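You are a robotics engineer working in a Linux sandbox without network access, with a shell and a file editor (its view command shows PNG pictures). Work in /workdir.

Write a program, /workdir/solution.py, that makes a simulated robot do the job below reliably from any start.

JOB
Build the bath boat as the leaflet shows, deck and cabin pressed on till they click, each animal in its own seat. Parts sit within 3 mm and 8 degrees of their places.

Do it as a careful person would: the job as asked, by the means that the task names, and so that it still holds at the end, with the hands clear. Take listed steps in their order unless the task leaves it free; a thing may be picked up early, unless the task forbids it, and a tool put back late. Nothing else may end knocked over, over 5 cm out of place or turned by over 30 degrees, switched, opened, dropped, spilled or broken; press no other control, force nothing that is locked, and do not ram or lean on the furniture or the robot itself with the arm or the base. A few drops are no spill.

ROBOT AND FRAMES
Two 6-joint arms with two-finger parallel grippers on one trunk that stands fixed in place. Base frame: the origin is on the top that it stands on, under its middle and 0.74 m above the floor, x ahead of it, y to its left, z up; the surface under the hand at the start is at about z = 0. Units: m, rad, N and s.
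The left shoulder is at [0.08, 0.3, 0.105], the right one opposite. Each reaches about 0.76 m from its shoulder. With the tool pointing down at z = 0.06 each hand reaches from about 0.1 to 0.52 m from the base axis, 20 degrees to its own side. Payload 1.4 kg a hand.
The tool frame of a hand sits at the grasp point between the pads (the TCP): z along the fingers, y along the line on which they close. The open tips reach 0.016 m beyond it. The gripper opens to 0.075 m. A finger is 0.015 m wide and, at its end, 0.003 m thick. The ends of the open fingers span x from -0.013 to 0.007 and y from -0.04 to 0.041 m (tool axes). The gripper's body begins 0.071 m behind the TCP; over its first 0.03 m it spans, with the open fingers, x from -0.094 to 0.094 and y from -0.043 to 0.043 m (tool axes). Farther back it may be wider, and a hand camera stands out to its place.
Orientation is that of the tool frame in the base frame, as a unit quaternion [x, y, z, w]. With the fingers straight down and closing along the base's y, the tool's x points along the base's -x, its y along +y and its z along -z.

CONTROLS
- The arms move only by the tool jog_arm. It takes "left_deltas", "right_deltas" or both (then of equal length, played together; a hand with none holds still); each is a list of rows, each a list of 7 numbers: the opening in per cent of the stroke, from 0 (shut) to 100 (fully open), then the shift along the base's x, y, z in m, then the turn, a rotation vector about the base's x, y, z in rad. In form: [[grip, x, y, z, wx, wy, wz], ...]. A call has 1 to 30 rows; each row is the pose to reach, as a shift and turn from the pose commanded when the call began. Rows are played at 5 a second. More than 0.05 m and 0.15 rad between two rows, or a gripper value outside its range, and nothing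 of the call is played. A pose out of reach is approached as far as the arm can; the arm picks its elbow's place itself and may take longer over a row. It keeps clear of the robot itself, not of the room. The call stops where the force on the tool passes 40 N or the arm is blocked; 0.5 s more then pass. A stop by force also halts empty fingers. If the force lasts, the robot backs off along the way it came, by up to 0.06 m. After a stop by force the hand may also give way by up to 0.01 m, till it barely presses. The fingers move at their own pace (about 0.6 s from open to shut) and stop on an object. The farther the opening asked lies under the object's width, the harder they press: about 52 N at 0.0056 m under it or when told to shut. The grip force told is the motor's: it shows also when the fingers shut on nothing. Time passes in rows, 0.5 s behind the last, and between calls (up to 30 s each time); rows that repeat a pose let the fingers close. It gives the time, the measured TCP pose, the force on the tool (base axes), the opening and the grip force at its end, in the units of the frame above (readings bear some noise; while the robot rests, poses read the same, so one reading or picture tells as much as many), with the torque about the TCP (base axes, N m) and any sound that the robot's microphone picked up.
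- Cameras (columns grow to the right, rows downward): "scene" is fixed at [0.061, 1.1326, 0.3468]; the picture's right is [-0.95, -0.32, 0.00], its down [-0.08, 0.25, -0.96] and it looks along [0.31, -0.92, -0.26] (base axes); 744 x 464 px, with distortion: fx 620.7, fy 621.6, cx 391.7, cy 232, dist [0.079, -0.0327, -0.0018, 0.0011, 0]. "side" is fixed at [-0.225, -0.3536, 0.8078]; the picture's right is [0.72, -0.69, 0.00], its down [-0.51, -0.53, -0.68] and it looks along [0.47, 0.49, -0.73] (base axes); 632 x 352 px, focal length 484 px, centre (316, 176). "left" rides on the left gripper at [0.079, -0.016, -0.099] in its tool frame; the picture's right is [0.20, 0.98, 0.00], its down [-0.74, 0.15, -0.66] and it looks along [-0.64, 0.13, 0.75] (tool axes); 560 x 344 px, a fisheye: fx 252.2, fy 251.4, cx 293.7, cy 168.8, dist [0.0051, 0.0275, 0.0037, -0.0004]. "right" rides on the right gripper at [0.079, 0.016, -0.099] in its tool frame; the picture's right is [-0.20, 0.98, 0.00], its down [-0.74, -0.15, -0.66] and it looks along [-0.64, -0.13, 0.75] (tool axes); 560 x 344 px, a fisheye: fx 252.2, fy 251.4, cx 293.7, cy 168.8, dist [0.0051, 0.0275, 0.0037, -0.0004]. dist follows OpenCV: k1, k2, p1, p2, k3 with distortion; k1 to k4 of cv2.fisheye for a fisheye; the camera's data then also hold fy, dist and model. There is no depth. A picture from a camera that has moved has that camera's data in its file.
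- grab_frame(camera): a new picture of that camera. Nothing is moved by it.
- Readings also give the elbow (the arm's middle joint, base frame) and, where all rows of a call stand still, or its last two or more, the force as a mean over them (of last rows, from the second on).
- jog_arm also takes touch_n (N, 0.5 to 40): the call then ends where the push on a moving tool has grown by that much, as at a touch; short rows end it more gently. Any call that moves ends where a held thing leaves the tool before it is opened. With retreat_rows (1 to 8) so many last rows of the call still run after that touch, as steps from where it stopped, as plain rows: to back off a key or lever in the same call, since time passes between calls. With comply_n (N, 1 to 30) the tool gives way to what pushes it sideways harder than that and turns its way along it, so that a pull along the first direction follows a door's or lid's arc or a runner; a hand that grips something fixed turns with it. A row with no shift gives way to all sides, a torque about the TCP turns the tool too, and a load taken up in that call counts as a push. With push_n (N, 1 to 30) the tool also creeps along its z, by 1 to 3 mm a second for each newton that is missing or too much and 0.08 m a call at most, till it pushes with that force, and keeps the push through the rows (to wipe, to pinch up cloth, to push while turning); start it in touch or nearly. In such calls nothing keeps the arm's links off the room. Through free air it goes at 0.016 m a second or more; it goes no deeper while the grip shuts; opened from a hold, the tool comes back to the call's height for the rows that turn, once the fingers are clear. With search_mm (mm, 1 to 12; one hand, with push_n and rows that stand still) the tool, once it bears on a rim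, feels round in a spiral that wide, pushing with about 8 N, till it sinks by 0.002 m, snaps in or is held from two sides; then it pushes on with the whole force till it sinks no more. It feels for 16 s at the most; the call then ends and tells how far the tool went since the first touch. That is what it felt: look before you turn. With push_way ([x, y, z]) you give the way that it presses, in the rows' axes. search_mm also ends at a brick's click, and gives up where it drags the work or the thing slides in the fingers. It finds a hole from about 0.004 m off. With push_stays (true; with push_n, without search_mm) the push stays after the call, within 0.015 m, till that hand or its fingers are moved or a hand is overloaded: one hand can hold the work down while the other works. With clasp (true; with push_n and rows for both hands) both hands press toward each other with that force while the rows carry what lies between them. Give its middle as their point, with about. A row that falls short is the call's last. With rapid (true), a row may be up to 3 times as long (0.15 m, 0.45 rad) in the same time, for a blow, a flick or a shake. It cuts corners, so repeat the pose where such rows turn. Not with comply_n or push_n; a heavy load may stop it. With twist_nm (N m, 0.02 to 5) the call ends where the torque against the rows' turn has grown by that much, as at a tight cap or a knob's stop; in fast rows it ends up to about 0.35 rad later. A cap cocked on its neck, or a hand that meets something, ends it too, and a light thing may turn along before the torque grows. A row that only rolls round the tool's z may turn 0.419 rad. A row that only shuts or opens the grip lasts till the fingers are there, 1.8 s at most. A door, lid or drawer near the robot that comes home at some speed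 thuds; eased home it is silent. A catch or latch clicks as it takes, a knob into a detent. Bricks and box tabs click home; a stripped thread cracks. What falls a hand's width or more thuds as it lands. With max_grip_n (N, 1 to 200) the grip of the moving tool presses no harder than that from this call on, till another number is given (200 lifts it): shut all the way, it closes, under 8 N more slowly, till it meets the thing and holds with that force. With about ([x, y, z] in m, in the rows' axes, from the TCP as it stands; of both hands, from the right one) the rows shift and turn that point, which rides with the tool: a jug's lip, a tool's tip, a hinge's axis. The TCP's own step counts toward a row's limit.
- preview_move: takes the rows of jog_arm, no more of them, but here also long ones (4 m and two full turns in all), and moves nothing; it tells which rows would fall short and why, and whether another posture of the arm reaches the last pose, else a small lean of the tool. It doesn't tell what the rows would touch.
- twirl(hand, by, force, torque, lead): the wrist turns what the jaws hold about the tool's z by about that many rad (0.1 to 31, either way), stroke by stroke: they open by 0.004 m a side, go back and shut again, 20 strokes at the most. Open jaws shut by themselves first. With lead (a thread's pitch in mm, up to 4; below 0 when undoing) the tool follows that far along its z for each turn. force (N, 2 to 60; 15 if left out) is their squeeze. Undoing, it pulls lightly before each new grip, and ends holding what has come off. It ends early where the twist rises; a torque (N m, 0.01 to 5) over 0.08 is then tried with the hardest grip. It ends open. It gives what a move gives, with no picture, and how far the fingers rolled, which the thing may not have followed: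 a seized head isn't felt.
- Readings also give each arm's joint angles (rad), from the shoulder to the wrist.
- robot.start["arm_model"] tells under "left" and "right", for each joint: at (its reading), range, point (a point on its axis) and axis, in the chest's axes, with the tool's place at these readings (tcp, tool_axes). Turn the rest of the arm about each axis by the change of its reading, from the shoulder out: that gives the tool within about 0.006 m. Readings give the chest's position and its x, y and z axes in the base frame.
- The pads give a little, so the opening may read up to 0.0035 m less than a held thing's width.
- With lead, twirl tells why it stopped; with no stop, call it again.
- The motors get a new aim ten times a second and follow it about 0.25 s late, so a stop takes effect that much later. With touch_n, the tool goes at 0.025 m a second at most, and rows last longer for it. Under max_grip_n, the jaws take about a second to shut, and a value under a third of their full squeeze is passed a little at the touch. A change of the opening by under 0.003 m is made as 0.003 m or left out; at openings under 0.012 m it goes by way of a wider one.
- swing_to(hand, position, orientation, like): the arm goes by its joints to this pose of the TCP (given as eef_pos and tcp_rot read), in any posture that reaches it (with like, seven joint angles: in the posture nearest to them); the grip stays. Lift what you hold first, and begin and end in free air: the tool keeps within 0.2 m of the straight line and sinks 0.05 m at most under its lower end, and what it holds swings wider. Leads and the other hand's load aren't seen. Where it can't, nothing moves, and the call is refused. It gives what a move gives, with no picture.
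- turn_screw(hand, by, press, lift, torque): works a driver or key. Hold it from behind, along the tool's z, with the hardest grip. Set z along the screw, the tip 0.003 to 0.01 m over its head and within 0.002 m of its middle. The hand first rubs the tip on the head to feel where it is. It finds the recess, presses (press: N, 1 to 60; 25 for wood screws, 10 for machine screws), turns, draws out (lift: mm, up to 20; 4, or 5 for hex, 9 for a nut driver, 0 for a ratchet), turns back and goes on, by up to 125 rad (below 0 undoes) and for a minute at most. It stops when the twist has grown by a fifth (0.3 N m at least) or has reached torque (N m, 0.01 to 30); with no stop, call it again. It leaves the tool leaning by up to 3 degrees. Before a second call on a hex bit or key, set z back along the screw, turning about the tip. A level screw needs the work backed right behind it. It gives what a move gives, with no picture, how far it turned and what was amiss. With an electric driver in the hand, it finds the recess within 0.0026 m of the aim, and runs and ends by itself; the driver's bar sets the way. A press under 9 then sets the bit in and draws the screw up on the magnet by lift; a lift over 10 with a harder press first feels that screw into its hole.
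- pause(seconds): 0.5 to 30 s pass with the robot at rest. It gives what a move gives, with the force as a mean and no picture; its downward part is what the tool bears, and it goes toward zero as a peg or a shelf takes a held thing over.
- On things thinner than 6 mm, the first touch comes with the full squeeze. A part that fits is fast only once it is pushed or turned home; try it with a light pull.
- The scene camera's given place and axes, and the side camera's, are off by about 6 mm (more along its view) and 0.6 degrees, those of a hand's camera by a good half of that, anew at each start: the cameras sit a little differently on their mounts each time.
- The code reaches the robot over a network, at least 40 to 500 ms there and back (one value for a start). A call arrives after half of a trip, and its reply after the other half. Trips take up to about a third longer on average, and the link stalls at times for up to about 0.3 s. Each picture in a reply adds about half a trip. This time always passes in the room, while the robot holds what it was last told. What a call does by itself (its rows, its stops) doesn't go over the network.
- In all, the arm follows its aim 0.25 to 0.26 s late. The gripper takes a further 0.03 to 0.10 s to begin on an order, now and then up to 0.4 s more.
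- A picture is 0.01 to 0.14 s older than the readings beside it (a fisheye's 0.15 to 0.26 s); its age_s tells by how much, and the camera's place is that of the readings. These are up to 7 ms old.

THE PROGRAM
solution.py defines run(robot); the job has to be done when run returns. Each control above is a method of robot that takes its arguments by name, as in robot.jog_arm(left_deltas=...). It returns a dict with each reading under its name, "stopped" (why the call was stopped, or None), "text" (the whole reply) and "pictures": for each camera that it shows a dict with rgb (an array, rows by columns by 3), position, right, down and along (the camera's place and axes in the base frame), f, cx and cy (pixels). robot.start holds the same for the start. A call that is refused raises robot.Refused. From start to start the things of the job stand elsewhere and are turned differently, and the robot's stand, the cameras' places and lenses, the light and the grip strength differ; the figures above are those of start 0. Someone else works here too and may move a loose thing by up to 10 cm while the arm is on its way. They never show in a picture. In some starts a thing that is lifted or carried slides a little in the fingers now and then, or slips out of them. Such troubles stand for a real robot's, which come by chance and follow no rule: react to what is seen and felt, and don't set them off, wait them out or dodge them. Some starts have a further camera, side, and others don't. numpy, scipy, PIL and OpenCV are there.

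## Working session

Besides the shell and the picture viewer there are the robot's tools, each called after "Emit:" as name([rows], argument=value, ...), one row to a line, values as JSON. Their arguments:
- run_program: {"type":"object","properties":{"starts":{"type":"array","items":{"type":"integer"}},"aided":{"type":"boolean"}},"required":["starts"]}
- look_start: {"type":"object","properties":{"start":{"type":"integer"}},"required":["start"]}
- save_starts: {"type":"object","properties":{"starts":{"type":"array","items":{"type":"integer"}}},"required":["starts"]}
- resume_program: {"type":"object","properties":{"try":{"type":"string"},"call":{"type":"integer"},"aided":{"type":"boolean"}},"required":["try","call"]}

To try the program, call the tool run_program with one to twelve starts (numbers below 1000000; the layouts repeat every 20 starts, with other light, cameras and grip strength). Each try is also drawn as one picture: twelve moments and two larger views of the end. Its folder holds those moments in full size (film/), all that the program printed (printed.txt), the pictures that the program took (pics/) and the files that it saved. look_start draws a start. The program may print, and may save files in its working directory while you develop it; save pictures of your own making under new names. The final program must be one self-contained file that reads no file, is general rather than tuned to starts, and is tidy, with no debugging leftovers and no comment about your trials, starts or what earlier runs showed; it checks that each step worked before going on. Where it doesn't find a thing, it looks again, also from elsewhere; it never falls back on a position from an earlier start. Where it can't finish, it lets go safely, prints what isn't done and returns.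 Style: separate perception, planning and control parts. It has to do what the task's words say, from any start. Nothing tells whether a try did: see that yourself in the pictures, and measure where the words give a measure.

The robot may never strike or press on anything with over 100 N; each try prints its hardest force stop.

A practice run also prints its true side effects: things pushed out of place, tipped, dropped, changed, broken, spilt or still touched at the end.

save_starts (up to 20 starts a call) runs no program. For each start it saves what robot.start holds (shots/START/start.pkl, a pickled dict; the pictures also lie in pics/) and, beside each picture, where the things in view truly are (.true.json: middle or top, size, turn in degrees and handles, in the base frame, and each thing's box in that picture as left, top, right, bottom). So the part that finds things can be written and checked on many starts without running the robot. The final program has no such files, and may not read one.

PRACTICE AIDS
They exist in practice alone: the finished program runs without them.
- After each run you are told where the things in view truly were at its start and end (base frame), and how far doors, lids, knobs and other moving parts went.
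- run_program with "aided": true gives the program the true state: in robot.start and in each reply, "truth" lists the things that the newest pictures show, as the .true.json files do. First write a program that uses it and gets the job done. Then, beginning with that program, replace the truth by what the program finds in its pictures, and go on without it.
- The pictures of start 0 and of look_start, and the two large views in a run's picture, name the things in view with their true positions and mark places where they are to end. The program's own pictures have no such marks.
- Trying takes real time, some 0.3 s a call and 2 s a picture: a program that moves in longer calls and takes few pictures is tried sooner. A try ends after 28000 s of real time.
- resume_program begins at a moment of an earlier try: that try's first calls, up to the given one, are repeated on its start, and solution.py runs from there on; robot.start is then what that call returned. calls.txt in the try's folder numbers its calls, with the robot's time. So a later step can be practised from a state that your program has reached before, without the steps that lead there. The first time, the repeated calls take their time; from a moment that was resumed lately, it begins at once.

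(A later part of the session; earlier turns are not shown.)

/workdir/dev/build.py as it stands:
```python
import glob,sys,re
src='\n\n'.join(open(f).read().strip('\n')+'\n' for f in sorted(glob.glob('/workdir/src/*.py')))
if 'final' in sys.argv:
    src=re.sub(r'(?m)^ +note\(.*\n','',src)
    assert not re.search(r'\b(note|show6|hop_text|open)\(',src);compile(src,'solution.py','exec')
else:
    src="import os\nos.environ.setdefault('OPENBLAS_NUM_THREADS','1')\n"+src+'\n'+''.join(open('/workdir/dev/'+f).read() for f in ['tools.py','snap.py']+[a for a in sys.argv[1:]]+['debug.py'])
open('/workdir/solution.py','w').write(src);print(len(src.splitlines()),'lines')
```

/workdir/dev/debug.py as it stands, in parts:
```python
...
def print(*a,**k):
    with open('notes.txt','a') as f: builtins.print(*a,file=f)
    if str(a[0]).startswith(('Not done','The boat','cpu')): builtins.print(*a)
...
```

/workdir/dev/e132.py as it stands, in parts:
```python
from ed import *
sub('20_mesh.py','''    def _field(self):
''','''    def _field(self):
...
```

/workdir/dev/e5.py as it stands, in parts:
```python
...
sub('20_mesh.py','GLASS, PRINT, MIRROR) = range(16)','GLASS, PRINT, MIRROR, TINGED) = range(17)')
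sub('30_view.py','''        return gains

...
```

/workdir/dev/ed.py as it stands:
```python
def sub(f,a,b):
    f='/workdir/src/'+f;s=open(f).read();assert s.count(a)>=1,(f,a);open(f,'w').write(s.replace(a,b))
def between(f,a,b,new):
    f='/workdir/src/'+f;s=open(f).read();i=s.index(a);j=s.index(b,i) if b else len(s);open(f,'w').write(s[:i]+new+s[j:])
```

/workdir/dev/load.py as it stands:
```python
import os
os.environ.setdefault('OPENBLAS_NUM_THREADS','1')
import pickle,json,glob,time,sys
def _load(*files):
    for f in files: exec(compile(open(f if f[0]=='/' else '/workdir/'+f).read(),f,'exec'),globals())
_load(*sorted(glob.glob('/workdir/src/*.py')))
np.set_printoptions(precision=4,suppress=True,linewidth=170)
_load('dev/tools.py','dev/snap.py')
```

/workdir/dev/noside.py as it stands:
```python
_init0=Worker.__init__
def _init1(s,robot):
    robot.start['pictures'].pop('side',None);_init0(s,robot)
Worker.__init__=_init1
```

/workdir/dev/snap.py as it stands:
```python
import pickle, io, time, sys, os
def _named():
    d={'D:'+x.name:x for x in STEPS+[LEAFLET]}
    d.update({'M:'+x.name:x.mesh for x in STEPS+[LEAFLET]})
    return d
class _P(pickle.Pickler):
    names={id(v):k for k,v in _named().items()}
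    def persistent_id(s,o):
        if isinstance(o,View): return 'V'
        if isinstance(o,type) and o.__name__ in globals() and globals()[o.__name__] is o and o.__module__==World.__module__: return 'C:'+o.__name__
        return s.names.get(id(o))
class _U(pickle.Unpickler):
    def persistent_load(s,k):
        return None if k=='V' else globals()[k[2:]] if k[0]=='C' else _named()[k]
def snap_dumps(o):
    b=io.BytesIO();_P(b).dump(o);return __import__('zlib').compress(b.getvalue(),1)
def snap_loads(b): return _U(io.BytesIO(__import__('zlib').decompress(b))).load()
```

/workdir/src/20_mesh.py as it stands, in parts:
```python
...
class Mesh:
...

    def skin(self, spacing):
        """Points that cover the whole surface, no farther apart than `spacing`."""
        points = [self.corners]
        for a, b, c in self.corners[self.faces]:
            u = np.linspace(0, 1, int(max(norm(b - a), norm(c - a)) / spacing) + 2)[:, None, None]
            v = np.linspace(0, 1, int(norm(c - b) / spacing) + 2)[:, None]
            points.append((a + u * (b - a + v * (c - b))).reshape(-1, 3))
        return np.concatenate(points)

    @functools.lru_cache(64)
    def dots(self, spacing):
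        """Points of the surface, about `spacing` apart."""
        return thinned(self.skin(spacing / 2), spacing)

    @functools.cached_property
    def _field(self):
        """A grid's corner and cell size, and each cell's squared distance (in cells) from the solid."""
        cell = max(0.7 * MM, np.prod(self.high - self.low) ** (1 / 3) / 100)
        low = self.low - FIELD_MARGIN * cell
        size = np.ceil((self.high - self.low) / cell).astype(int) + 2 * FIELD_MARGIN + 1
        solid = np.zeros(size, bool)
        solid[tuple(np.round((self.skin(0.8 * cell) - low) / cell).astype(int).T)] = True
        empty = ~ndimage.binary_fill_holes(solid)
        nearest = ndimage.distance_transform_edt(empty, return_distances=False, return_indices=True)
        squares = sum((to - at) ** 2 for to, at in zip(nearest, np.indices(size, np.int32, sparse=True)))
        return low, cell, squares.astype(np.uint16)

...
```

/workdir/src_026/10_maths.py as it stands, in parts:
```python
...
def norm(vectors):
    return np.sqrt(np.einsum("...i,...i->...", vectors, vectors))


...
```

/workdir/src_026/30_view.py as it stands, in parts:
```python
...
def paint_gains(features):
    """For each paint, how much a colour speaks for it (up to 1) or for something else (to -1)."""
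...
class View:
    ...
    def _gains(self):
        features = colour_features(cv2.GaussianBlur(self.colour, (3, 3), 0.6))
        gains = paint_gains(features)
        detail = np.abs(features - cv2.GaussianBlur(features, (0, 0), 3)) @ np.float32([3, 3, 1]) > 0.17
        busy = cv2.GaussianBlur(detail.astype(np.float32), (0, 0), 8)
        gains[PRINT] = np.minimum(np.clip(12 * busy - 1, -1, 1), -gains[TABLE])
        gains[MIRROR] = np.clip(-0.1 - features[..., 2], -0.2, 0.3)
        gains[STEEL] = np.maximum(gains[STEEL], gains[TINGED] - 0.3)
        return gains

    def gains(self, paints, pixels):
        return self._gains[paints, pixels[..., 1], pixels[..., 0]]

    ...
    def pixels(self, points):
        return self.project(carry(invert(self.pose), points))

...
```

```bash
cd /workdir/dev; cut -c1-220 ../runs/031_start170/notes.txt
```

```text
    #0 s t0 4.4s fits:
    #0 s t0 1.9s fits:
    #0 r t0 2.8s fits:lea4,lio7,fox5,fun6,fun6 NEW aft funnel,fox,lion,fore funnel
    #0 l t0 1.7s fits:
before left
    overrun [-3. -3.  1. -4. -1. -3.] [ 1.  1.  1. -1.  1.  1.] [0.8 1.0 0.5 | -0.0 -0.4 0.0]
the left arm fell short ['left hand out of reach, approached as far as the arm can: row 5 (row 5: joint 4 at its end (1 is at the shoulder); short by 0.029 m and 0.017 rad)']
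the left arm fell short ["left hand out of reach, approached as far as the arm can: row 3 (row 3: the arm would meet the robot's body; short by 0.005 m and 0.0 rad)"]
after left
    overrun [-1.  3.  3. 10.  2. -1.] [ 1.  1.  1. -1.  1.  1.] [-3.3 0.8 -1.0 | 0.1 1.0 0.0]
before right
    overrun [ 1.  3. -6. -3.  3. -3.] [ 1.  1.  1. -1.  1.  1.] [2.3 -0.4 0.4 | -0.1 -0.4 0.2]
the right arm fell short ['right hand out of reach, approached as far as the arm can: row 4 (row 4: joint 4 at its end (1 is at the shoulder); short by 0.006 m and 0.0 rad)']
the right arm fell short ["right hand out of reach, approached as far as the arm can: row 3 (row 3: the arm would meet the robot's body; short by 0.006 m and 0.0 rad)"]
after right
    overrun [ 1.  5. -7. 10.  2. -1.] [ 1.  1.  1. -1.  1.  1.] [-0.7 -0.2 0.6 | -0.1 0.5 0.1]
cpu 13 calls 20 rss 277
```

```bash
cd /workdir/dev; python3 build.py noside.py
```

```text
3517 lines
```

Emit:
run_program(starts=[160,170,177,163,179,117], aided=true)

```text
start 160: the program ran to its end; ended at 1180 s after 575 calls; force stops 0; side effects: none; picture: runs/032_start160/film.png
truly, at the start (base frame, m): boat hull middle [0.333, 0.373, 0.02], turned 91.0 degrees; ballast weight middle [0.497, 0.14, 0.008], turned 137.0 degrees; paddle wheel middle [0.303, 0.645, 0.022], turned -134.0 degrees; wheel hood middle [0.299, -0.211, 0.008], turned 70.0 degrees; cabin roof middle [0.13, 0.501, 0.012], turned -113.0 degrees; boat funnel middle [0.415, 0.322, 0.017], turned -146.0 degrees; boat funnel middle [0.244, 0.216, 0.017], turned 137.0 degrees; flag mast middle [0.14, 0.248, 0.034], turned 21.0 degrees; toy lifebuoy middle [0.445, 0.228, 0.005], turned 14.0 degrees; toy lion middle [0.367, 0.022, 0.026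], turned 24.0 degrees; toy giraffe middle [0.371, 0.17, 0.035], turned -10.0 degrees; toy fox middle [0.434, -0.014, 0.027], turned 153.0 degrees; boat deck middle [0.476, 0.501, 0.013], turned -92.0 degrees; boat cabin middle [0.462, -0.08, 0.017], turned 89.0 degrees; boat leaflet middle [0.66, 0.348, 0.133], turned -90.0 degrees
truly, at the end (base frame, m): boat hull middle [0.299, 0.426, 0.02], turned -89.0 degrees; paddle wheel middle [0.298, 0.534, 0.03], turned -89.0 degrees; wheel hood middle [0.298, 0.534, 0.053], turned 91.0 degrees; cabin roof middle [0.298, 0.464, 0.085], turned 91.0 degrees; boat funnel middle [0.298, 0.486, 0.102], turned -116.0 degrees; boat funnel middle [0.298, 0.442, 0.102], turned -178.0 degrees; flag mast middle [0.298, 0.472, 0.119], turned -89.0 degrees; toy lifebuoy middle [0.301, 0.319, 0.05], turned 31.0 degrees; toy lion middle [0.301, 0.363, 0.071], turned -90.0 degrees; toy giraffe middle [0.321, 0.403, 0.08], turned -93.0 degrees; toy fox middle [0.278, 0.401, 0.072], turned -89.0 degrees; boat deck middle [0.299, 0.427, 0.048], turned -89.0 degrees; boat cabin middle [0.299, 0.465, 0.062], turned -89.0 degrees
The boat is built.
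cpu 176 calls 575 rss 522

start 170: the program ran to its end; ended at 1229 s after 591 calls; force stops 0; side effects: none; picture: runs/032_start170/film.png
truly, at the start (base frame, m): boat hull middle [0.293, -0.279, 0.02], turned -3.0 degrees; ballast weight middle [0.31, -0.722, 0.008], turned -179.0 degrees; paddle wheel middle [0.359, -0.16, 0.022], turned 138.0 degrees; wheel hood middle [0.499, -0.576, 0.008], turned 101.0 degrees; cabin roof middle [0.245, 0.178, 0.012], turned -173.0 degrees; boat funnel middle [0.224, -0.509, 0.017], turned 41.0 degrees; boat funnel middle [0.352, -0.578, 0.017], turned -11.0 degrees; flag mast middle [0.474, -0.646, 0.034], turned -174.0 degrees; toy lifebuoy middle [0.389, -0.375, 0.005], turned 121.0 degrees; toy lion middle [0.239, -0.64, 0.026], turned -33.0 degrees; toy giraffe middle [0.375, -0.688, 0.035], turned 125.0 degrees; toy fox middle [0.234, -0.461, 0.027], turned -38.0 degrees; boat deck middle [0.369, 0.042, 0.013], turned -9.0 degrees; boat cabin middle [0.395, -0.515, 0.017], turned -100.0 degrees
truly, at the end (base frame, m): boat hull middle [0.192, -0.051, 0.02], turned -60.0 degrees; ballast weight middle [0.198, -0.06, 0.012], turned -60.0 degrees; paddle wheel middle [0.138, 0.042, 0.03], turned -60.0 degrees; wheel hood middle [0.138, 0.041, 0.053], turned 120.0 degrees; cabin roof middle [0.173, -0.017, 0.085], turned 120.0 degrees; boat funnel middle [0.162, 0.002, 0.102], turned 169.0 degrees; boat funnel middle [0.184, -0.036, 0.102], turned 100.0 degrees; flag mast middle [0.169, -0.01, 0.119], turned -60.0 degrees; toy lifebuoy middle [0.245, -0.143, 0.05], turned 166.0 degrees; toy lion middle [0.224, -0.105, 0.071], turned -60.0 degrees; toy giraffe middle [0.223, -0.061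, 0.08], turned -60.0 degrees; toy fox middle [0.185, -0.083, 0.072], turned -65.0 degrees; boat deck middle [0.192, -0.05, 0.048], turned -60.0 degrees; boat cabin middle [0.173, -0.018, 0.062], turned -60.0 degrees
The boat is built.
cpu 168 calls 591 rss 523

start 177: the program ran to its end; ended at 1145 s after 527 calls; force stops 0; side effects: none; picture: runs/032_start177/film.png
truly, at the start (base frame, m): boat hull middle [0.429, 0.123, 0.02], turned -135.0 degrees; ballast weight middle [0.105, -0.195, 0.008], turned -145.0 degrees; paddle wheel middle [0.456, -0.011, 0.022], turned 92.0 degrees; wheel hood middle [0.271, 0.131, 0.008], turned 168.0 degrees; cabin roof middle [0.567, 0.309, 0.012], turned 52.0 degrees; boat funnel middle [0.211, -0.145, 0.017], turned 64.0 degrees; boat funnel middle [0.263, -0.166, 0.017], turned 89.0 degrees; flag mast middle [0.417, 0.231, 0.034], turned -63.0 degrees; toy lifebuoy middle [0.378, 0.31, 0.005], turned -131.0 degrees; toy lion middle [0.066, -0.074, 0.026], turned 134.0 degrees; toy giraffe middle [0.161, -0.084, 0.035], turned 44.0 degrees; toy fox middle [0.408, -0.095, 0.027], turned -78.0 degrees; boat deck middle [0.658, 0.17, 0.013], turned -133.0 degrees; boat cabin middle [0.343, -0.138, 0.017], turned 62.0 degrees; boat leaflet middle [0.612, -0.106, 0.133], turned -135.0 degrees
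truly, at the end (base frame, m): boat hull middle [0.219, 0.024, 0.02], turned -28.0 degrees; ballast weight middle [0.228, 0.019, 0.012], turned -29.0 degrees; paddle wheel middle [0.125, 0.075, 0.03], turned 151.0 degrees; wheel hood middle [0.125, 0.075, 0.053], turned 152.0 degrees; cabin roof middle [0.185, 0.042, 0.085], turned -29.0 degrees; boat funnel middle [0.166, 0.053, 0.102], turned 66.0 degrees; boat funnel middle [0.204, 0.031, 0.102], turned 123.0 degrees; flag mast middle [0.178, 0.046, 0.119], turned -29.0 degrees; toy lifebuoy middle [0.313, -0.027, 0.05], turned -119.0 degrees; toy lion middle [0.276, -0.006, 0.071], turned -29.0 degrees; toy giraffe middle [0.25, 0.032, 0.08], turned -29.0 degrees; toy fox middle [0.231, -0.006, 0.072], turned -30.0 degrees; boat deck middle [0.219, 0.024, 0.048], turned -28.0 degrees; boat cabin middle [0.186, 0.042, 0.062], turned -29.0 degrees
The boat is built.
cpu 181 calls 527 rss 451

start 163: the program ran to its end; ended at 1522 s after 735 calls; force stops 1, the hardest at 40 N; side effects: none; picture: runs/032_start163/film.png
truly, at the start (base frame, m): boat hull middle [0.394, 0.159, 0.02], turned -135.0 degrees; ballast weight middle [0.337, -0.009, 0.008], turned 22.0 degrees; paddle wheel middle [0.412, 0.343, 0.022], turned 143.0 degrees; wheel hood middle [0.216, -0.045, 0.008], turned 22.0 degrees; cabin roof middle [0.303, 0.27, 0.012], turned 108.0 degrees; boat funnel middle [0.464, 0.008, 0.017], turned -88.0 degrees; boat funnel middle [0.421, 0.031, 0.017], turned 15.0 degrees; toy lifebuoy middle [0.589, 0.392, 0.005], turned -26.0 degrees; toy lion middle [0.029, -0.161, 0.026], turned -112.0 degrees; toy giraffe middle [0.288, -0.158, 0.035], turned -113.0 degrees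; toy fox middle [0.23, 0.232, 0.027], turned -176.0 degrees; boat deck middle [0.613, 0.209, 0.013], turned -135.0 degrees; boat cabin middle [0.125, 0.1, 0.017], turned 1.0 degrees; boat leaflet middle [0.601, -0.033, 0.133], turned -135.0 degrees
truly, at the end (base frame, m): boat hull middle [0.398, 0.151, 0.02], turned -135.0 degrees; ballast weight middle [0.39, 0.144, 0.012], turned 45.0 degrees; paddle wheel middle [0.474, 0.227, 0.03], turned -135.0 degrees; wheel hood middle [0.473, 0.226, 0.053], turned 45.0 degrees; cabin roof middle [0.425, 0.179, 0.085], turned -135.0 degrees; boat funnel middle [0.409, 0.163, 0.102], turned -69.0 degrees; boat funnel middle [0.441, 0.194, 0.102], turned 31.0 degrees; flag mast middle [0.431, 0.184, 0.119], turned -136.0 degrees; toy lifebuoy middle [0.323, 0.076, 0.05], turned -75.0 degrees; toy lion middle [0.353, 0.106, 0.071], turned -135.0 degrees; toy giraffe middle [0.396, 0.119, 0.08], turned -138.0 degrees; toy fox middle [0.366, 0.148, 0.072], turned -135.0 degrees; boat deck middle [0.398, 0.151, 0.048], turned -135.0 degrees; boat cabin middle [0.425, 0.178, 0.062], turned 45.0 degrees; boat leaflet middle [0.601, -0.033, 0.133], turned -135.0 degrees
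The boat is built.
cpu 190 calls 735 rss 556

start 179: the program ran to its end; ended at 1202 s after 621 calls; force stops 0; side effects: none; picture: runs/032_start179/film.png
truly, at the start (base frame, m): boat hull middle [0.371, 0.185, 0.02], turned -90.0 degrees; ballast weight middle [0.429, -0.202, 0.008], turned 45.0 degrees; paddle wheel middle [0.211, 0.255, 0.022], turned 73.0 degrees; wheel hood middle [0.212, -0.205, 0.008], turned 144.0 degrees; cabin roof middle [0.309, 0.428, 0.012], turned -30.0 degrees; boat funnel middle [0.228, 0.192, 0.017], turned 52.0 degrees; boat funnel middle [0.522, -0.107, 0.017], turned -35.0 degrees; flag mast middle [0.481, -0.05, 0.034], turned -58.0 degrees; toy lifebuoy middle [0.242, 0.517, 0.005], turned 71.0 degrees; toy lion middle [0.579, -0.139, 0.026], turned -97.0 degrees; toy giraffe middle [0.51, 0.006, 0.035], turned -17.0 degrees; toy fox middle [0.355, 0.011, 0.027], turned -49.0 degrees; boat deck middle [0.486, 0.381, 0.013], turned -90.0 degrees; boat cabin middle [0.222, 0.076, 0.017], turned 105.0 degrees; boat leaflet middle [0.651, 0.188, 0.133], turned -89.0 degrees
truly, at the end (base frame, m): boat hull middle [0.275, -0.072, 0.02], turned -30.0 degrees; ballast weight middle [0.284, -0.078, 0.012], turned -30.0 degrees; paddle wheel middle [0.182, -0.019, 0.03], turned -30.0 degrees; wheel hood middle [0.181, -0.019, 0.053], turned 150.0 degrees; cabin roof middle [0.242, -0.054, 0.085], turned -30.0 degrees; boat funnel middle [0.261, -0.065, 0.102], turned -15.0 degrees; boat funnel middle [0.222, -0.043, 0.102], turned 0.0 degrees; flag mast middle [0.234, -0.05, 0.119], turned -29.0 degrees; toy lifebuoy middle [0.368, -0.125, 0.05], turned -45.0 degrees; toy lion middle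 [0.33, -0.103, 0.071], turned -28.0 degrees; toy giraffe middle [0.306, -0.066, 0.08], turned -30.0 degrees; toy fox middle [0.285, -0.103, 0.072], turned -31.0 degrees; boat deck middle [0.275, -0.072, 0.048], turned -30.0 degrees; boat cabin middle [0.242, -0.053, 0.062], turned -30.0 degrees
The boat is built.
cpu 189 calls 621 rss 555

start 117: the program ran to its end; ended at 1226 s after 528 calls; force stops 0; side effects: none; picture: runs/032_start117/film.png
truly, at the start (base frame, m): boat hull middle [0.429, 0.123, 0.02], turned -135.0 degrees; ballast weight middle [0.105, -0.195, 0.008], turned -145.0 degrees; paddle wheel middle [0.456, -0.011, 0.022], turned 92.0 degrees; wheel hood middle [0.271, 0.131, 0.008], turned 168.0 degrees; cabin roof middle [0.567, 0.309, 0.012], turned 52.0 degrees; boat funnel middle [0.211, -0.145, 0.017], turned 64.0 degrees; boat funnel middle [0.263, -0.166, 0.017], turned 89.0 degrees; flag mast middle [0.417, 0.231, 0.034], turned -63.0 degrees; toy lifebuoy middle [0.378, 0.31, 0.005], turned -131.0 degrees; toy lion middle [0.066, -0.074, 0.026], turned 134.0 degrees; toy giraffe middle [0.161, -0.084, 0.035], turned 44.0 degrees; toy fox middle [0.408, -0.095, 0.027], turned -78.0 degrees; boat deck middle [0.658, 0.17, 0.013], turned -133.0 degrees; boat cabin middle [0.343, -0.138, 0.017], turned 62.0 degrees; boat leaflet middle [0.612, -0.106, 0.133], turned -135.0 degrees
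truly, at the end (base frame, m): boat hull middle [0.22, 0.027, 0.02], turned -29.0 degrees; ballast weight middle [0.229, 0.021, 0.012], turned -29.0 degrees; paddle wheel middle [0.127, 0.078, 0.03], turned 151.0 degrees; wheel hood middle [0.126, 0.079, 0.053], turned 151.0 degrees; cabin roof middle [0.186, 0.045, 0.085], turned -30.0 degrees; boat funnel middle [0.205, 0.035, 0.102], turned 70.0 degrees; boat funnel middle [0.167, 0.057, 0.102], turned 127.0 degrees; flag mast middle [0.179, 0.05, 0.119], turned -29.0 degrees; toy lifebuoy middle [0.313, -0.026, 0.05], turned -120.0 degrees; toy lion middle [0.276, -0.005, 0.071], turned -30.0 degrees; toy giraffe middle [0.252, 0.033, 0.08], turned -31.0 degrees; toy fox middle [0.231, -0.004, 0.072], turned -28.0 degrees; boat deck middle [0.22, 0.027, 0.048], turned -29.0 degrees; boat cabin middle [0.187, 0.045, 0.062], turned -30.0 degrees; boat leaflet middle [0.612, -0.106, 0.133], turned -135.0 degrees
The boat is built.
cpu 169 calls 528 rss 467
```

Emit:
save_starts(starts=[163])

```text
shots/163: start.pkl, pics/000_scene.true.json, pics/000_right.true.json, pics/000_left.true.json, pics/000_side.true.json
```

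```bash
cd /workdir/dev; cat noside.py; sed -n 1,25p snap.py >/dev/null; grep -n "def snap\b\|def snap(" -A10 tools.py load.py snap.py | head -30; for r in 160 170 177 163 179 117; do echo "== $r"; grep "^At\|^The\|mistaken" ../runs/032_start$r/notes.txt; done
```

```text
_init0=Worker.__init__
def _init1(s,robot):
    robot.start['pictures'].pop('side',None);_init0(s,robot)
Worker.__init__=_init1
tools.py:58:def snap(r,n,cam='*'):
tools.py-59-    from PIL import Image
tools.py-60-    f=sorted(glob.glob(run_dir(r)+'/snap/%03d_%s.pkl'%(n,cam)))[0];w,name,pic,truth=snap_loads(open(f,'rb').read())
tools.py-61-    w.table.points=TableMap().points;w.leaflet_views=[];w.recent=[];pic['rgb']=np.array(Image.open(pic_file(r,n,name)).convert('RGB'));return w,name,pic,truth
tools.py-62-def snaps(r): return sorted({int(os.path.basename(f).split('_')[0]) for f in glob.glob(run_dir(r)+'/snap/*.pkl')})
tools.py-63-def crop_at(im,uv,size):
tools.py-64-    x,y=np.clip((np.array(uv)-size/2).astype(int),0,[im.shape[1]-size,im.shape[0]-size]);return im[y:y+size,x:x+size].copy()
tools.py-65-def pic_file(r,n,name):
tools.py-66-    if n==0: return run_dir(r)+'/pics/000_%s.png'%name
tools.py-67-    fs=sorted(glob.glob(run_dir(r)+'/pics/*.png'),key=lambda f:int(os.path.basename(f).split('_')[0]))
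tools.py-68-    ns=[k for k in snaps(r) if k];return fs[len(fs)-len(ns)+ns.index(n)]
--
tools.py:81:def snap(*a):
tools.py-82-    o=_snap0(*a)
tools.py-83-    for p in o[0].parts.values():
tools.py-84-        if not hasattr(p,'stray'): p.stray=0.14*p.may_lie
tools.py-85-    return o
tools.py-86-Driver.push_on=lambda s,arm: s.reply.get(arm.side + "_mean force", s.reply[arm.side + "_wrist_force"])[2]
== 160
At the roof: the roof isn't seen where it was.
At the giraffe: the giraffe doesn't sit right.
The boat is built.
== 170
At the cabin: the cabin isn't seen where it was.
The mast has left its seat.
The boat is built.
== 177
The boat is built.
== 163
At the deck: a pose is out of reach.
At the hood: the hood isn't seen where it was.
The boat is built.
== 179
At the deck: the deck has slipped out.
At the giraffe: the giraffe doesn't sit right.
At the giraffe: the giraffe doesn't sit right.
The giraffe has left its seat.
The boat is built.
== 117
At the fore funnel: the left arm finds no way.
The boat is built.
```

```bash
cd /workdir/dev; f(){ grep -v -e overrun -e rivals ../runs/032_start$1/notes.txt | grep -B$3 -A$4 "$2" | cut -c1-150; }; echo 170; f 170 "mast has left" 16 8; echo 163; grep -n -i "stop" ../runs/032_start163/calls.txt | head; python3 - <<'E'
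import pickle
for n,name,kw,r in pickle.load(open('/workdir/runs/032_start163/log.pkl','rb')):
    if r.get('stopped'): print(n,r['stopped'])
E
```

```text
170
    hover [-1.7 -1.0 2.1 | -0.4 0.5 0.1] [0.3 0.3 0.4 | 0.4 0.4 1.0]
    #488 r t1004 0.4s fits:dec6,mas7,roo4,fun5,fun5,lio6,gir5,fox5
    enter [-2.3 -0.5 -4.4 | -0.2 0.3 0.2] 4.09
    home [-2.6 -0.4 2.2 | -0.1 0.5 -0.0] 8.28 
    #493 r t1011 0.5s fits:dec5,roo4,mas6,fun4,fun4,fox5,lio7,gir5,lif5
    seated True [-2.3 0.1 1.3 | -0.2 2.5 -2.2]
    #496 r t1017 0.3s fits:dec4,roo5,hoo5,mas7,cab7,gir5,fox4,fun6,fun6,lio6,lif5,lea5
    seated True [-0.9 -0.0 1.0 | -0.6 0.8 -4.3]
    #498 r t1020 0.5s fits:hoo6,dec6,roo3,mas5,fun5,fox5,lio7,gir4,fun4,lif6
    #500 r t1025 0.4s fits:dec4,lio5,gir4,roo5,fox5,lif6,hoo7,fun5,cab4,mas7,fun5,lea5
    #502 r t1030 0.4s fits:hoo7,roo5,dec7,cab7,fun5,gir5,mas7,fun5,fox6,lio6,lea4
    inspect hood 0 [0.8 -0.1 0.7 | -0.2 -0.0 0.1]
    inspect roof 0 [0.5 0.1 1.4 | -0.4 -0.3 0.2]
    inspect aft funnel 0 [0.1 0.1 1.3 | 0.5 0.2 -0.0]
    inspect fore funnel 0 [-0.5 0.4 1.1 | 0.5 0.6 -0.0]
    inspect mast 0 [-0.3 0.4 1.2 | 0.4 0.3 -5.4]
The mast has left its seat.
    inspect lifebuoy 0 [0.3 -0.3 0.8 | 0.2 0.2 0.0]
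    inspect lion 0 [-0.7 0.6 1.1 | 0.5 0.1 -0.5]
    inspect giraffe 0 [0.2 0.1 0.9 | -0.1 0.1 -1.0]
    inspect fox 0 [-0.2 0.0 1.2 | -0.5 -0.3 -3.8]
    == mast mast l w7 tilt20 r0.34 c0.7
    #508 l t1045 0.3s fits:dec7,roo4,cab7,fun5,gir5,fox5,lio8,fun4,mas5,lea4
    #510 l t1048 0.3s fits:dec7,roo4,cab7,fun5,gir6,fox5,fun4,lio7,mas5,lea4
    pick error [0.0 2.0 43.4 | 0.1 0.0 0.3]
163
85 stopped in row 6 (left hand): the force on the tool passed its limit at 40 N (the readings are from after the stop); the commanded pose is now the measured one
```

```bash
cd /workdir/dev; grep -n "skin(\|_gains\b" ../src/*; cat > e135.py <<'E'
from ed import *
between('20_mesh.py','    def skin(self, spacing):','    @functools.lru_cache(64)','''    def _patches(self, spacing):
        """Yield the corners, then points on each face that are no farther apart than `spacing`."""
        yield self.corners
        for a, b, c in self.corners[self.faces]:
            u = np.linspace(0, 1, int(max(norm(b - a), norm(c - a)) / spacing) + 2)[:, None, None]
            v = np.linspace(0, 1, int(norm(c - b) / spacing) + 2)[:, None]
            yield (a + u * (b - a + v * (c - b))).reshape(-1, 3)

    def skin(self, spacing):
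        """Points that cover the whole surface."""
        return np.concatenate(list(self._patches(spacing)))

''')
sub('20_mesh.py','''        solid[tuple(np.round((self.skin(0.8 * cell) - low) / cell).astype(int).T)] = True
''','''        for points in self._patches(0.8 * cell):
            solid[tuple(np.round((points - low) / cell).astype(int).T)] = True
''')
sub('30_view.py','''        gains = paint_gains(features)
''','''        gains = np.concatenate([paint_gains(band).astype(np.float16) for band in np.array_split(features, 8)], 1)
''')
sub('30_view.py','return self._gains[paints, pixels[..., 1], pixels[..., 0]]','return self._gains[paints, pixels[..., 1], pixels[..., 0]].astype(np.float32)')
E
PYTHONPATH=. python3 e135.py; python3 t96.py; time timeout 300 python3 replay.py 032_start163 163 noside
```

```text
../src/20_mesh.py:235:    def skin(self, spacing):
../src/20_mesh.py:247:        return thinned(self.skin(spacing / 2), spacing)
../src/20_mesh.py:256:        solid[tuple(np.round((self.skin(0.8 * cell) - low) / cell).astype(int).T)] = True
../src/30_view.py:19:def paint_gains(features):
../src/30_view.py:49:    def _gains(self):
../src/30_view.py:51:        gains = paint_gains(features)
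../src/30_view.py:60:        return self._gains[paints, pixels[..., 1], pixels[..., 0]]
../src/40_room.py:8:    points = mesh.skin(spacing * MM / 2)
(92, 93)
(200, 186) live 72.0
(363, 328) live 152.0
[('__init__', 75), ('carry', 74), ('free_sites', 74), ('thinned', 68), ('distance', 68), ('views_of', 58), ('_field', 54), ('next_views', 54), ('depth_within', 49), ('plan_berth', 47), ('clear_table', 39), ('skin', 39), ('hop_to_table', 39), ('_clearance', 32), ('clearance', 31), ('build_costs', 30), ('in_the_clear', 29), ('project', 28), ('observe', 28), ('_gains', 27), ('_sharpness', 25), ('locate', 21)]
/workdir/src/20_mesh.py:264: size=60.5 MiB, count=69, average=897 KiB
/workdir/src/30_view.py:51: size=37.1 MiB, count=10, average=3804 KiB
/workdir/src/36_world.py:57: size=13.1 MiB, count=10, average=1343 KiB
/workdir/src/30_view.py:38: size=13.1 MiB, count=10, average=1343 KiB
/workdir/src/20_mesh.py:204: size=6618 KiB, count=120, average=55.2 KiB
/workdir/src/42_grasps.py:86: size=3372 KiB, count=72, average=46.8 KiB
/workdir/src/34_fit.py:16: size=1662 KiB, count=8, average=208 KiB
1 jog_arm (286, 286)
3 jog_arm (306, 307)
8 jog_arm (364, 317)
At the deck: a pose is out of reach.
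100 jog_arm (364, 317)
At the hood: the hood isn't seen where it was.
114 jog_arm (472, 298)
diverged 118
end (472, 303)
after gc (472, 303) Counter({'Mesh': 29, 'View': 3, 'Backdrop': 1})
real	1m6.841s
user	1m5.794s
sys	0m0.752s
```

```bash
cd /workdir/dev; ls /workdir/runs | tail -20; python3 build.py final; python3 lint.py; wc /workdir/solution.py; awk 'length>120' /workdir/solution.py | head
```

```text
027_start156
029_start164
029_start168
030_start160
030_start161
030_start162
030_start163
030_start165
030_start169
030_start170
030_start177
030_start178
030_start179
031_start170
032_start117
032_start160
032_start163
032_start170
032_start177
032_start179
3360 lines
[]
  3360  19249 165729 /workdir/solution.py
```

```bash
cd /workdir/runs/032_start163; sed -n 75,95p calls.txt | cut -c1-220; grep -v -e overrun -e rivals notes.txt | head -80 | cut -c1-200
```

```text
75 189.5 s jog_arm
76 189.7 s grab_frame
77 193.3 s jog_arm
78 193.6 s grab_frame
79 197.7 s jog_arm
80 197.9 s grab_frame
81 202.1 s jog_arm
82 202.3 s grab_frame
83 204.2 s jog_arm
84 205.4 s jog_arm
85 207.7 s jog_arm
86 208.8 s jog_arm
87 213.5 s jog_arm
88 213.7 s grab_frame
89 216.6 s jog_arm
90 216.8 s grab_frame
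91 219.3 s jog_arm
92 222.3 s jog_arm
93 222.5 s grab_frame
94 226.1 s jog_arm
95 226.4 s grab_frame
    #0 s t0 5.1s fits:lea4
    #0 r t0 1.9s fits:lea3,gir4,fun6,fun6 NEW giraffe,fore funnel,aft funnel
    #0 l t0 2.4s fits:fun6,fun6,lea5,whe5 NEW wheel
    #2 l t15 3.0s fits:whe4,lea7,dec5,roo6,fox5,lif4 NEW deck,lifebuoy,fox,roof
    #5 l t26 3.2s fits:roo5,fox6,fun6,fun7,gir7,lea6,cab5,hoo6,mas6,bal6 NEW mast,ballast,hood,cabin
    #7 r t34 3.1s fits:dec3,cab2,bal5,mas4,fun6,fun8,lea8,hul3,lio7 NEW hull,lion
    berth 18.3 67 [16.6 17.9 18. ]
    == hull None None
    == ballast ballast l w17 tilt0 r0.40 c0.4
    #12 l t63 2.1s fits:hul3,bal5,roo5,mas7,fun7,whe5,fox6
    #14 l t69 1.5s fits:hul3,bal5,roo4,fun6,mas7,whe5,fox6
    pick error [1.6 0.9 19.1 | 0.1 0.6 0.1]
    #16 l t74 1.8s fits:hul3,bal4,roo4,whe5,mas7,fox7,fun7
    pick error [0.7 0.9 0.4 | 0.2 0.0 0.2]
    width 0.0173 0.017
    #19 l t79 0.3s fits:hul3,bal3,roo4,mas7,whe5,fun7,fox7
    in hand [0.6 -0.1 -0.6 | 0.0 -0.0 0.3]
    #21 l t83 0.8s fits:hul3,dec5,roo5,bal5,fox5,fun3,fun6,lea4
    #23 l t87 0.3s fits:hul3,roo5,dec5,bal4,fox5,fun4,fun6,lea4
    #25 l t91 0.3s fits:hul3,roo5,dec5,bal4,fox6,fun4,fun6,lea4
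    hover [-1.3 0.4 3.3 | 0.0 0.2 0.0] [0.4 0.4 0.5 | 0.8 0.8 1.0]
    #27 l t95 0.3s fits:hul3,roo5,dec5,bal4,fun4,fox6,fun6,lea5
    hover [1.0 0.5 2.5 | 0.1 0.1 -0.2] [0.4 0.4 0.4 | 0.8 0.8 1.0]
    #29 l t99 0.2s fits:hul3,roo5,dec5,bal4,fox6,fun4,fun6,lea4
    hover [-1.3 1.0 3.0 | 0.0 0.1 0.2] [0.4 0.4 0.4 | 0.8 0.8 1.0]
    #31 l t104 0.3s fits:hul3,roo5,dec5,bal4,fox6,fun4,fun6,lea4
    hover [-0.6 -0.5 2.8 | 0.2 0.1 0.0] [0.4 0.4 0.4 | 0.8 0.8 1.0]
    #34 l t109 0.3s fits:hul3,roo5,bal4,dec5,fun4,fox6,fun6,lea5
    enter [0.1 0.7 -1.7 | 0.1 -0.1 -0.1] 3.99
    #36 l t112 0.3s fits:hul3,roo5,dec5,bal4,fox5,fun4,fun6,lea4
    #38 l t116 0.3s fits:hul3,roo5,dec5,bal4,fox6,fun4,fun6,lea5
    hover [-0.8 -0.3 3.7 | 0.1 0.1 -0.0] [0.4 0.4 0.4 | 0.8 0.8 1.0]
    #41 l t122 0.3s fits:hul3,roo5,bal5,dec5,fun4,fox6,fun6,lea4
    enter [-0.9 0.4 -3.8 | 0.0 -0.0 0.1] 0.68
    home [-0.3 0.2 -0.8 | -0.0 -0.1 -0.0] 2.89 
    recovered hull [2.5 -3.1 0.6 | 0.4 -0.1 0.6]
    #47 l t130 0.5s fits:hul3,bal6,dec4,roo5,fox5,fun6,fun3,whe5,lea6
    seated True [-0.1 -0.2 -0.1 | -0.3 -1.1 0.1]
    == wheel wheel l w42 tilt0 r0.33 c0.1
    #50 l t138 0.5s fits:hul4,bal5,whe5,roo5,fun6,fun6,lif5
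    #52 l t142 0.3s fits:hul4,bal5,whe5,roo5,fun6,fun6,lif5
    pick error [0.2 1.6 25.0 | 0.5 0.2 0.1]
    #54 l t146 0.4s fits:hul4,bal5,whe5,roo5,fun6,fun6,lif6,lea7
    pick error [0.3 1.2 1.6 | 0.2 0.1 0.1]
    width 0.0411 0.042
    #57 l t150 0.2s fits:hul4,bal5,whe5,roo5,lif6,fun6,fun6,lea6
    in hand [0.2 -0.0 1.5 | 0.0 0.0 0.1]
    #59 l t155 0.2s fits:dec4,whe5,hul4,roo5,lif5,lea7
    #61 l t159 0.2s fits:dec4,hul4,whe5,roo5,lif6
    #63 l t163 0.2s fits:dec4,hul3,whe4,roo5,lif6
    hover [0.1 -0.2 2.2 | -0.2 0.0 -0.0] [0.3 0.3 0.3 | 0.5 0.5 0.3]
    #66 l t169 0.2s fits:dec5,hul3,whe4,roo5
    enter [0.0 0.8 -4.9 | 0.2 0.0 -0.0] 0.84
    home [0.4 0.2 0.7 | 0.2 0.1 -0.0] 1.28 
    #71 l t176 0.2s fits:dec5,hul3,whe4,roo5,lif5,lea7
    seated True [0.1 0.4 0.7 | -0.1 0.7 0.0]
    == deck deck l w52 tilt30 r0.56 c3.5
    #74 l t186 0.3s fits:dec5,fun7,lea5
    #76 l t190 0.2s fits:dec5,fun6
    pick error [3.3 2.0 24.7 | 0.5 0.3 0.0]
    recovered deck [1.0 -0.0 -2.2 | -0.1 0.3 0.3]
    #78 l t193 0.2s fits:dec4,lea6
    pick error [1.2 0.5 3.7 | 0.2 0.3 0.4]
    #80 l t198 0.2s fits:dec4,lea5
    pick error [2.7 1.4 2.2 | 0.1 0.2 0.1]
    #82 l t202 0.1s fits:dec3,lea5
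    pick error [2.4 0.4 1.2 | 0.3 0.5 0.0]
    width 0.051 0.0516
At the deck: a pose is out of reach.
    mishap 
    == deck deck l w52 tilt33 r0.58 c2.9
    shift deck 3.2 0.42 0.42 [1.6 -1.6 0.5 | -0.3 0.2 -0.1]
    #88 l t214 1.2s fits:dec4 DENIED giraffe
    turn giraffe 10 [-0.022 -0.02  -0.035 -0.054 -0.07  -0.19  -0.171 -0.134 -0.035 -0.016  0.    -0.027]
    #90 l t217 0.6s fits:dec4,hul4,whe4,gir6,fun7,lea3
    #93 l t222 0.4s fits:dec4,hul3,whe4,bal3,gir4,lif5,lea3
    #95 l t226 0.3s fits:dec4,hul4,whe4,gir4,fun3,fun5,lif5,lea6
    hover [0.5 0.4 4.8 | 0.1 0.4 -0.0] [0.2 0.2 0.2 | 0.2 0.2 0.2]
    shift hull 6.9 0.46 0.45 [0.3 -0.2 1.2 | -1.4 0.4 -1.1]
    #98 l t232 0.5s fits:dec5,hul4,whe4,gir4,fun5,fun5,lea6
```

```bash
cd /workdir; sed -n 1,80p solution.py
```

```text
"""Builds the bath boat as its leaflet shows.

Models      meshes of the parts and of the robot, the arms' kinematics and the leaflet's steps.
Perception  finds the parts by their paints and fits their edges in each picture. One Kalman filter
            holds the parts' poses together with the errors of the arms and of the cameras.
Planning    chooses where to look, where to build, which hand takes which part how, and by which path.
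Control     drives the soft joints, and picks, seats and presses parts, checking each by sight or sound.
The job     goes through the steps in order, and takes up again whatever goes wrong.
"""

import contextlib
import dataclasses
import functools
import itertools
import math
import re

import cv2
import numpy as np
from scipy import ndimage
from scipy.linalg import block_diag
from scipy.sparse.csgraph import dijkstra
from scipy.spatial import ConvexHull, cKDTree
from scipy.spatial.transform import Rotation


# ======================================================================================
# Poses
# ======================================================================================

MM = 0.001
DEG = math.pi / 180
UP = np.array([0.0, 0.0, 1.0])
DOWN = np.diag([-1.0, 1.0, -1.0])


def rot_about(axis, angle):
    i, j = (axis + 1) % 3, (axis + 2) % 3
    result = np.zeros(np.shape(angle) + (3, 3))
    result[..., axis, axis] = 1
    result[..., i, i] = result[..., j, j] = np.cos(angle)
    result[..., j, i] = np.sin(angle)
    result[..., i, j] = -result[..., j, i]
    return result


rot_x, rot_y, rot_z = (functools.partial(rot_about, axis) for axis in range(3))


def rot_exp(vector):
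    return Rotation.from_rotvec(np.array(vector, float)).as_matrix()


def rot_log(matrix):
    return Rotation.from_matrix(matrix).as_rotvec()


def pose(rotation=None, position=(0, 0, 0)):
    """One frame, or a stack of them."""
    rotation = np.eye(3) if rotation is None else rotation
    stack = np.broadcast_shapes(np.shape(rotation)[:-2], np.shape(position)[:-1])
    result = np.zeros(stack + (4, 4))
    result[..., :3, :3], result[..., :3, 3], result[..., 3, 3] = rotation, position, 1
    return result


def shift(x=0.0, y=0.0, z=0.0):
    return pose(None, (x, y, z))


def invert(frame):
    back = frame[..., :3, :3].swapaxes(-1, -2)
    return pose(back, -(back @ frame[..., :3, 3:])[..., 0])


def carry(frame, points):
    """Points given in `frame`, expressed in the frame's parent."""
    origin = frame[:3, 3] if frame.ndim == 2 else frame[..., None, :3, 3]
    return np.asarray(points) @ frame[..., :3, :3].swapaxes(-1, -2) + origin
```

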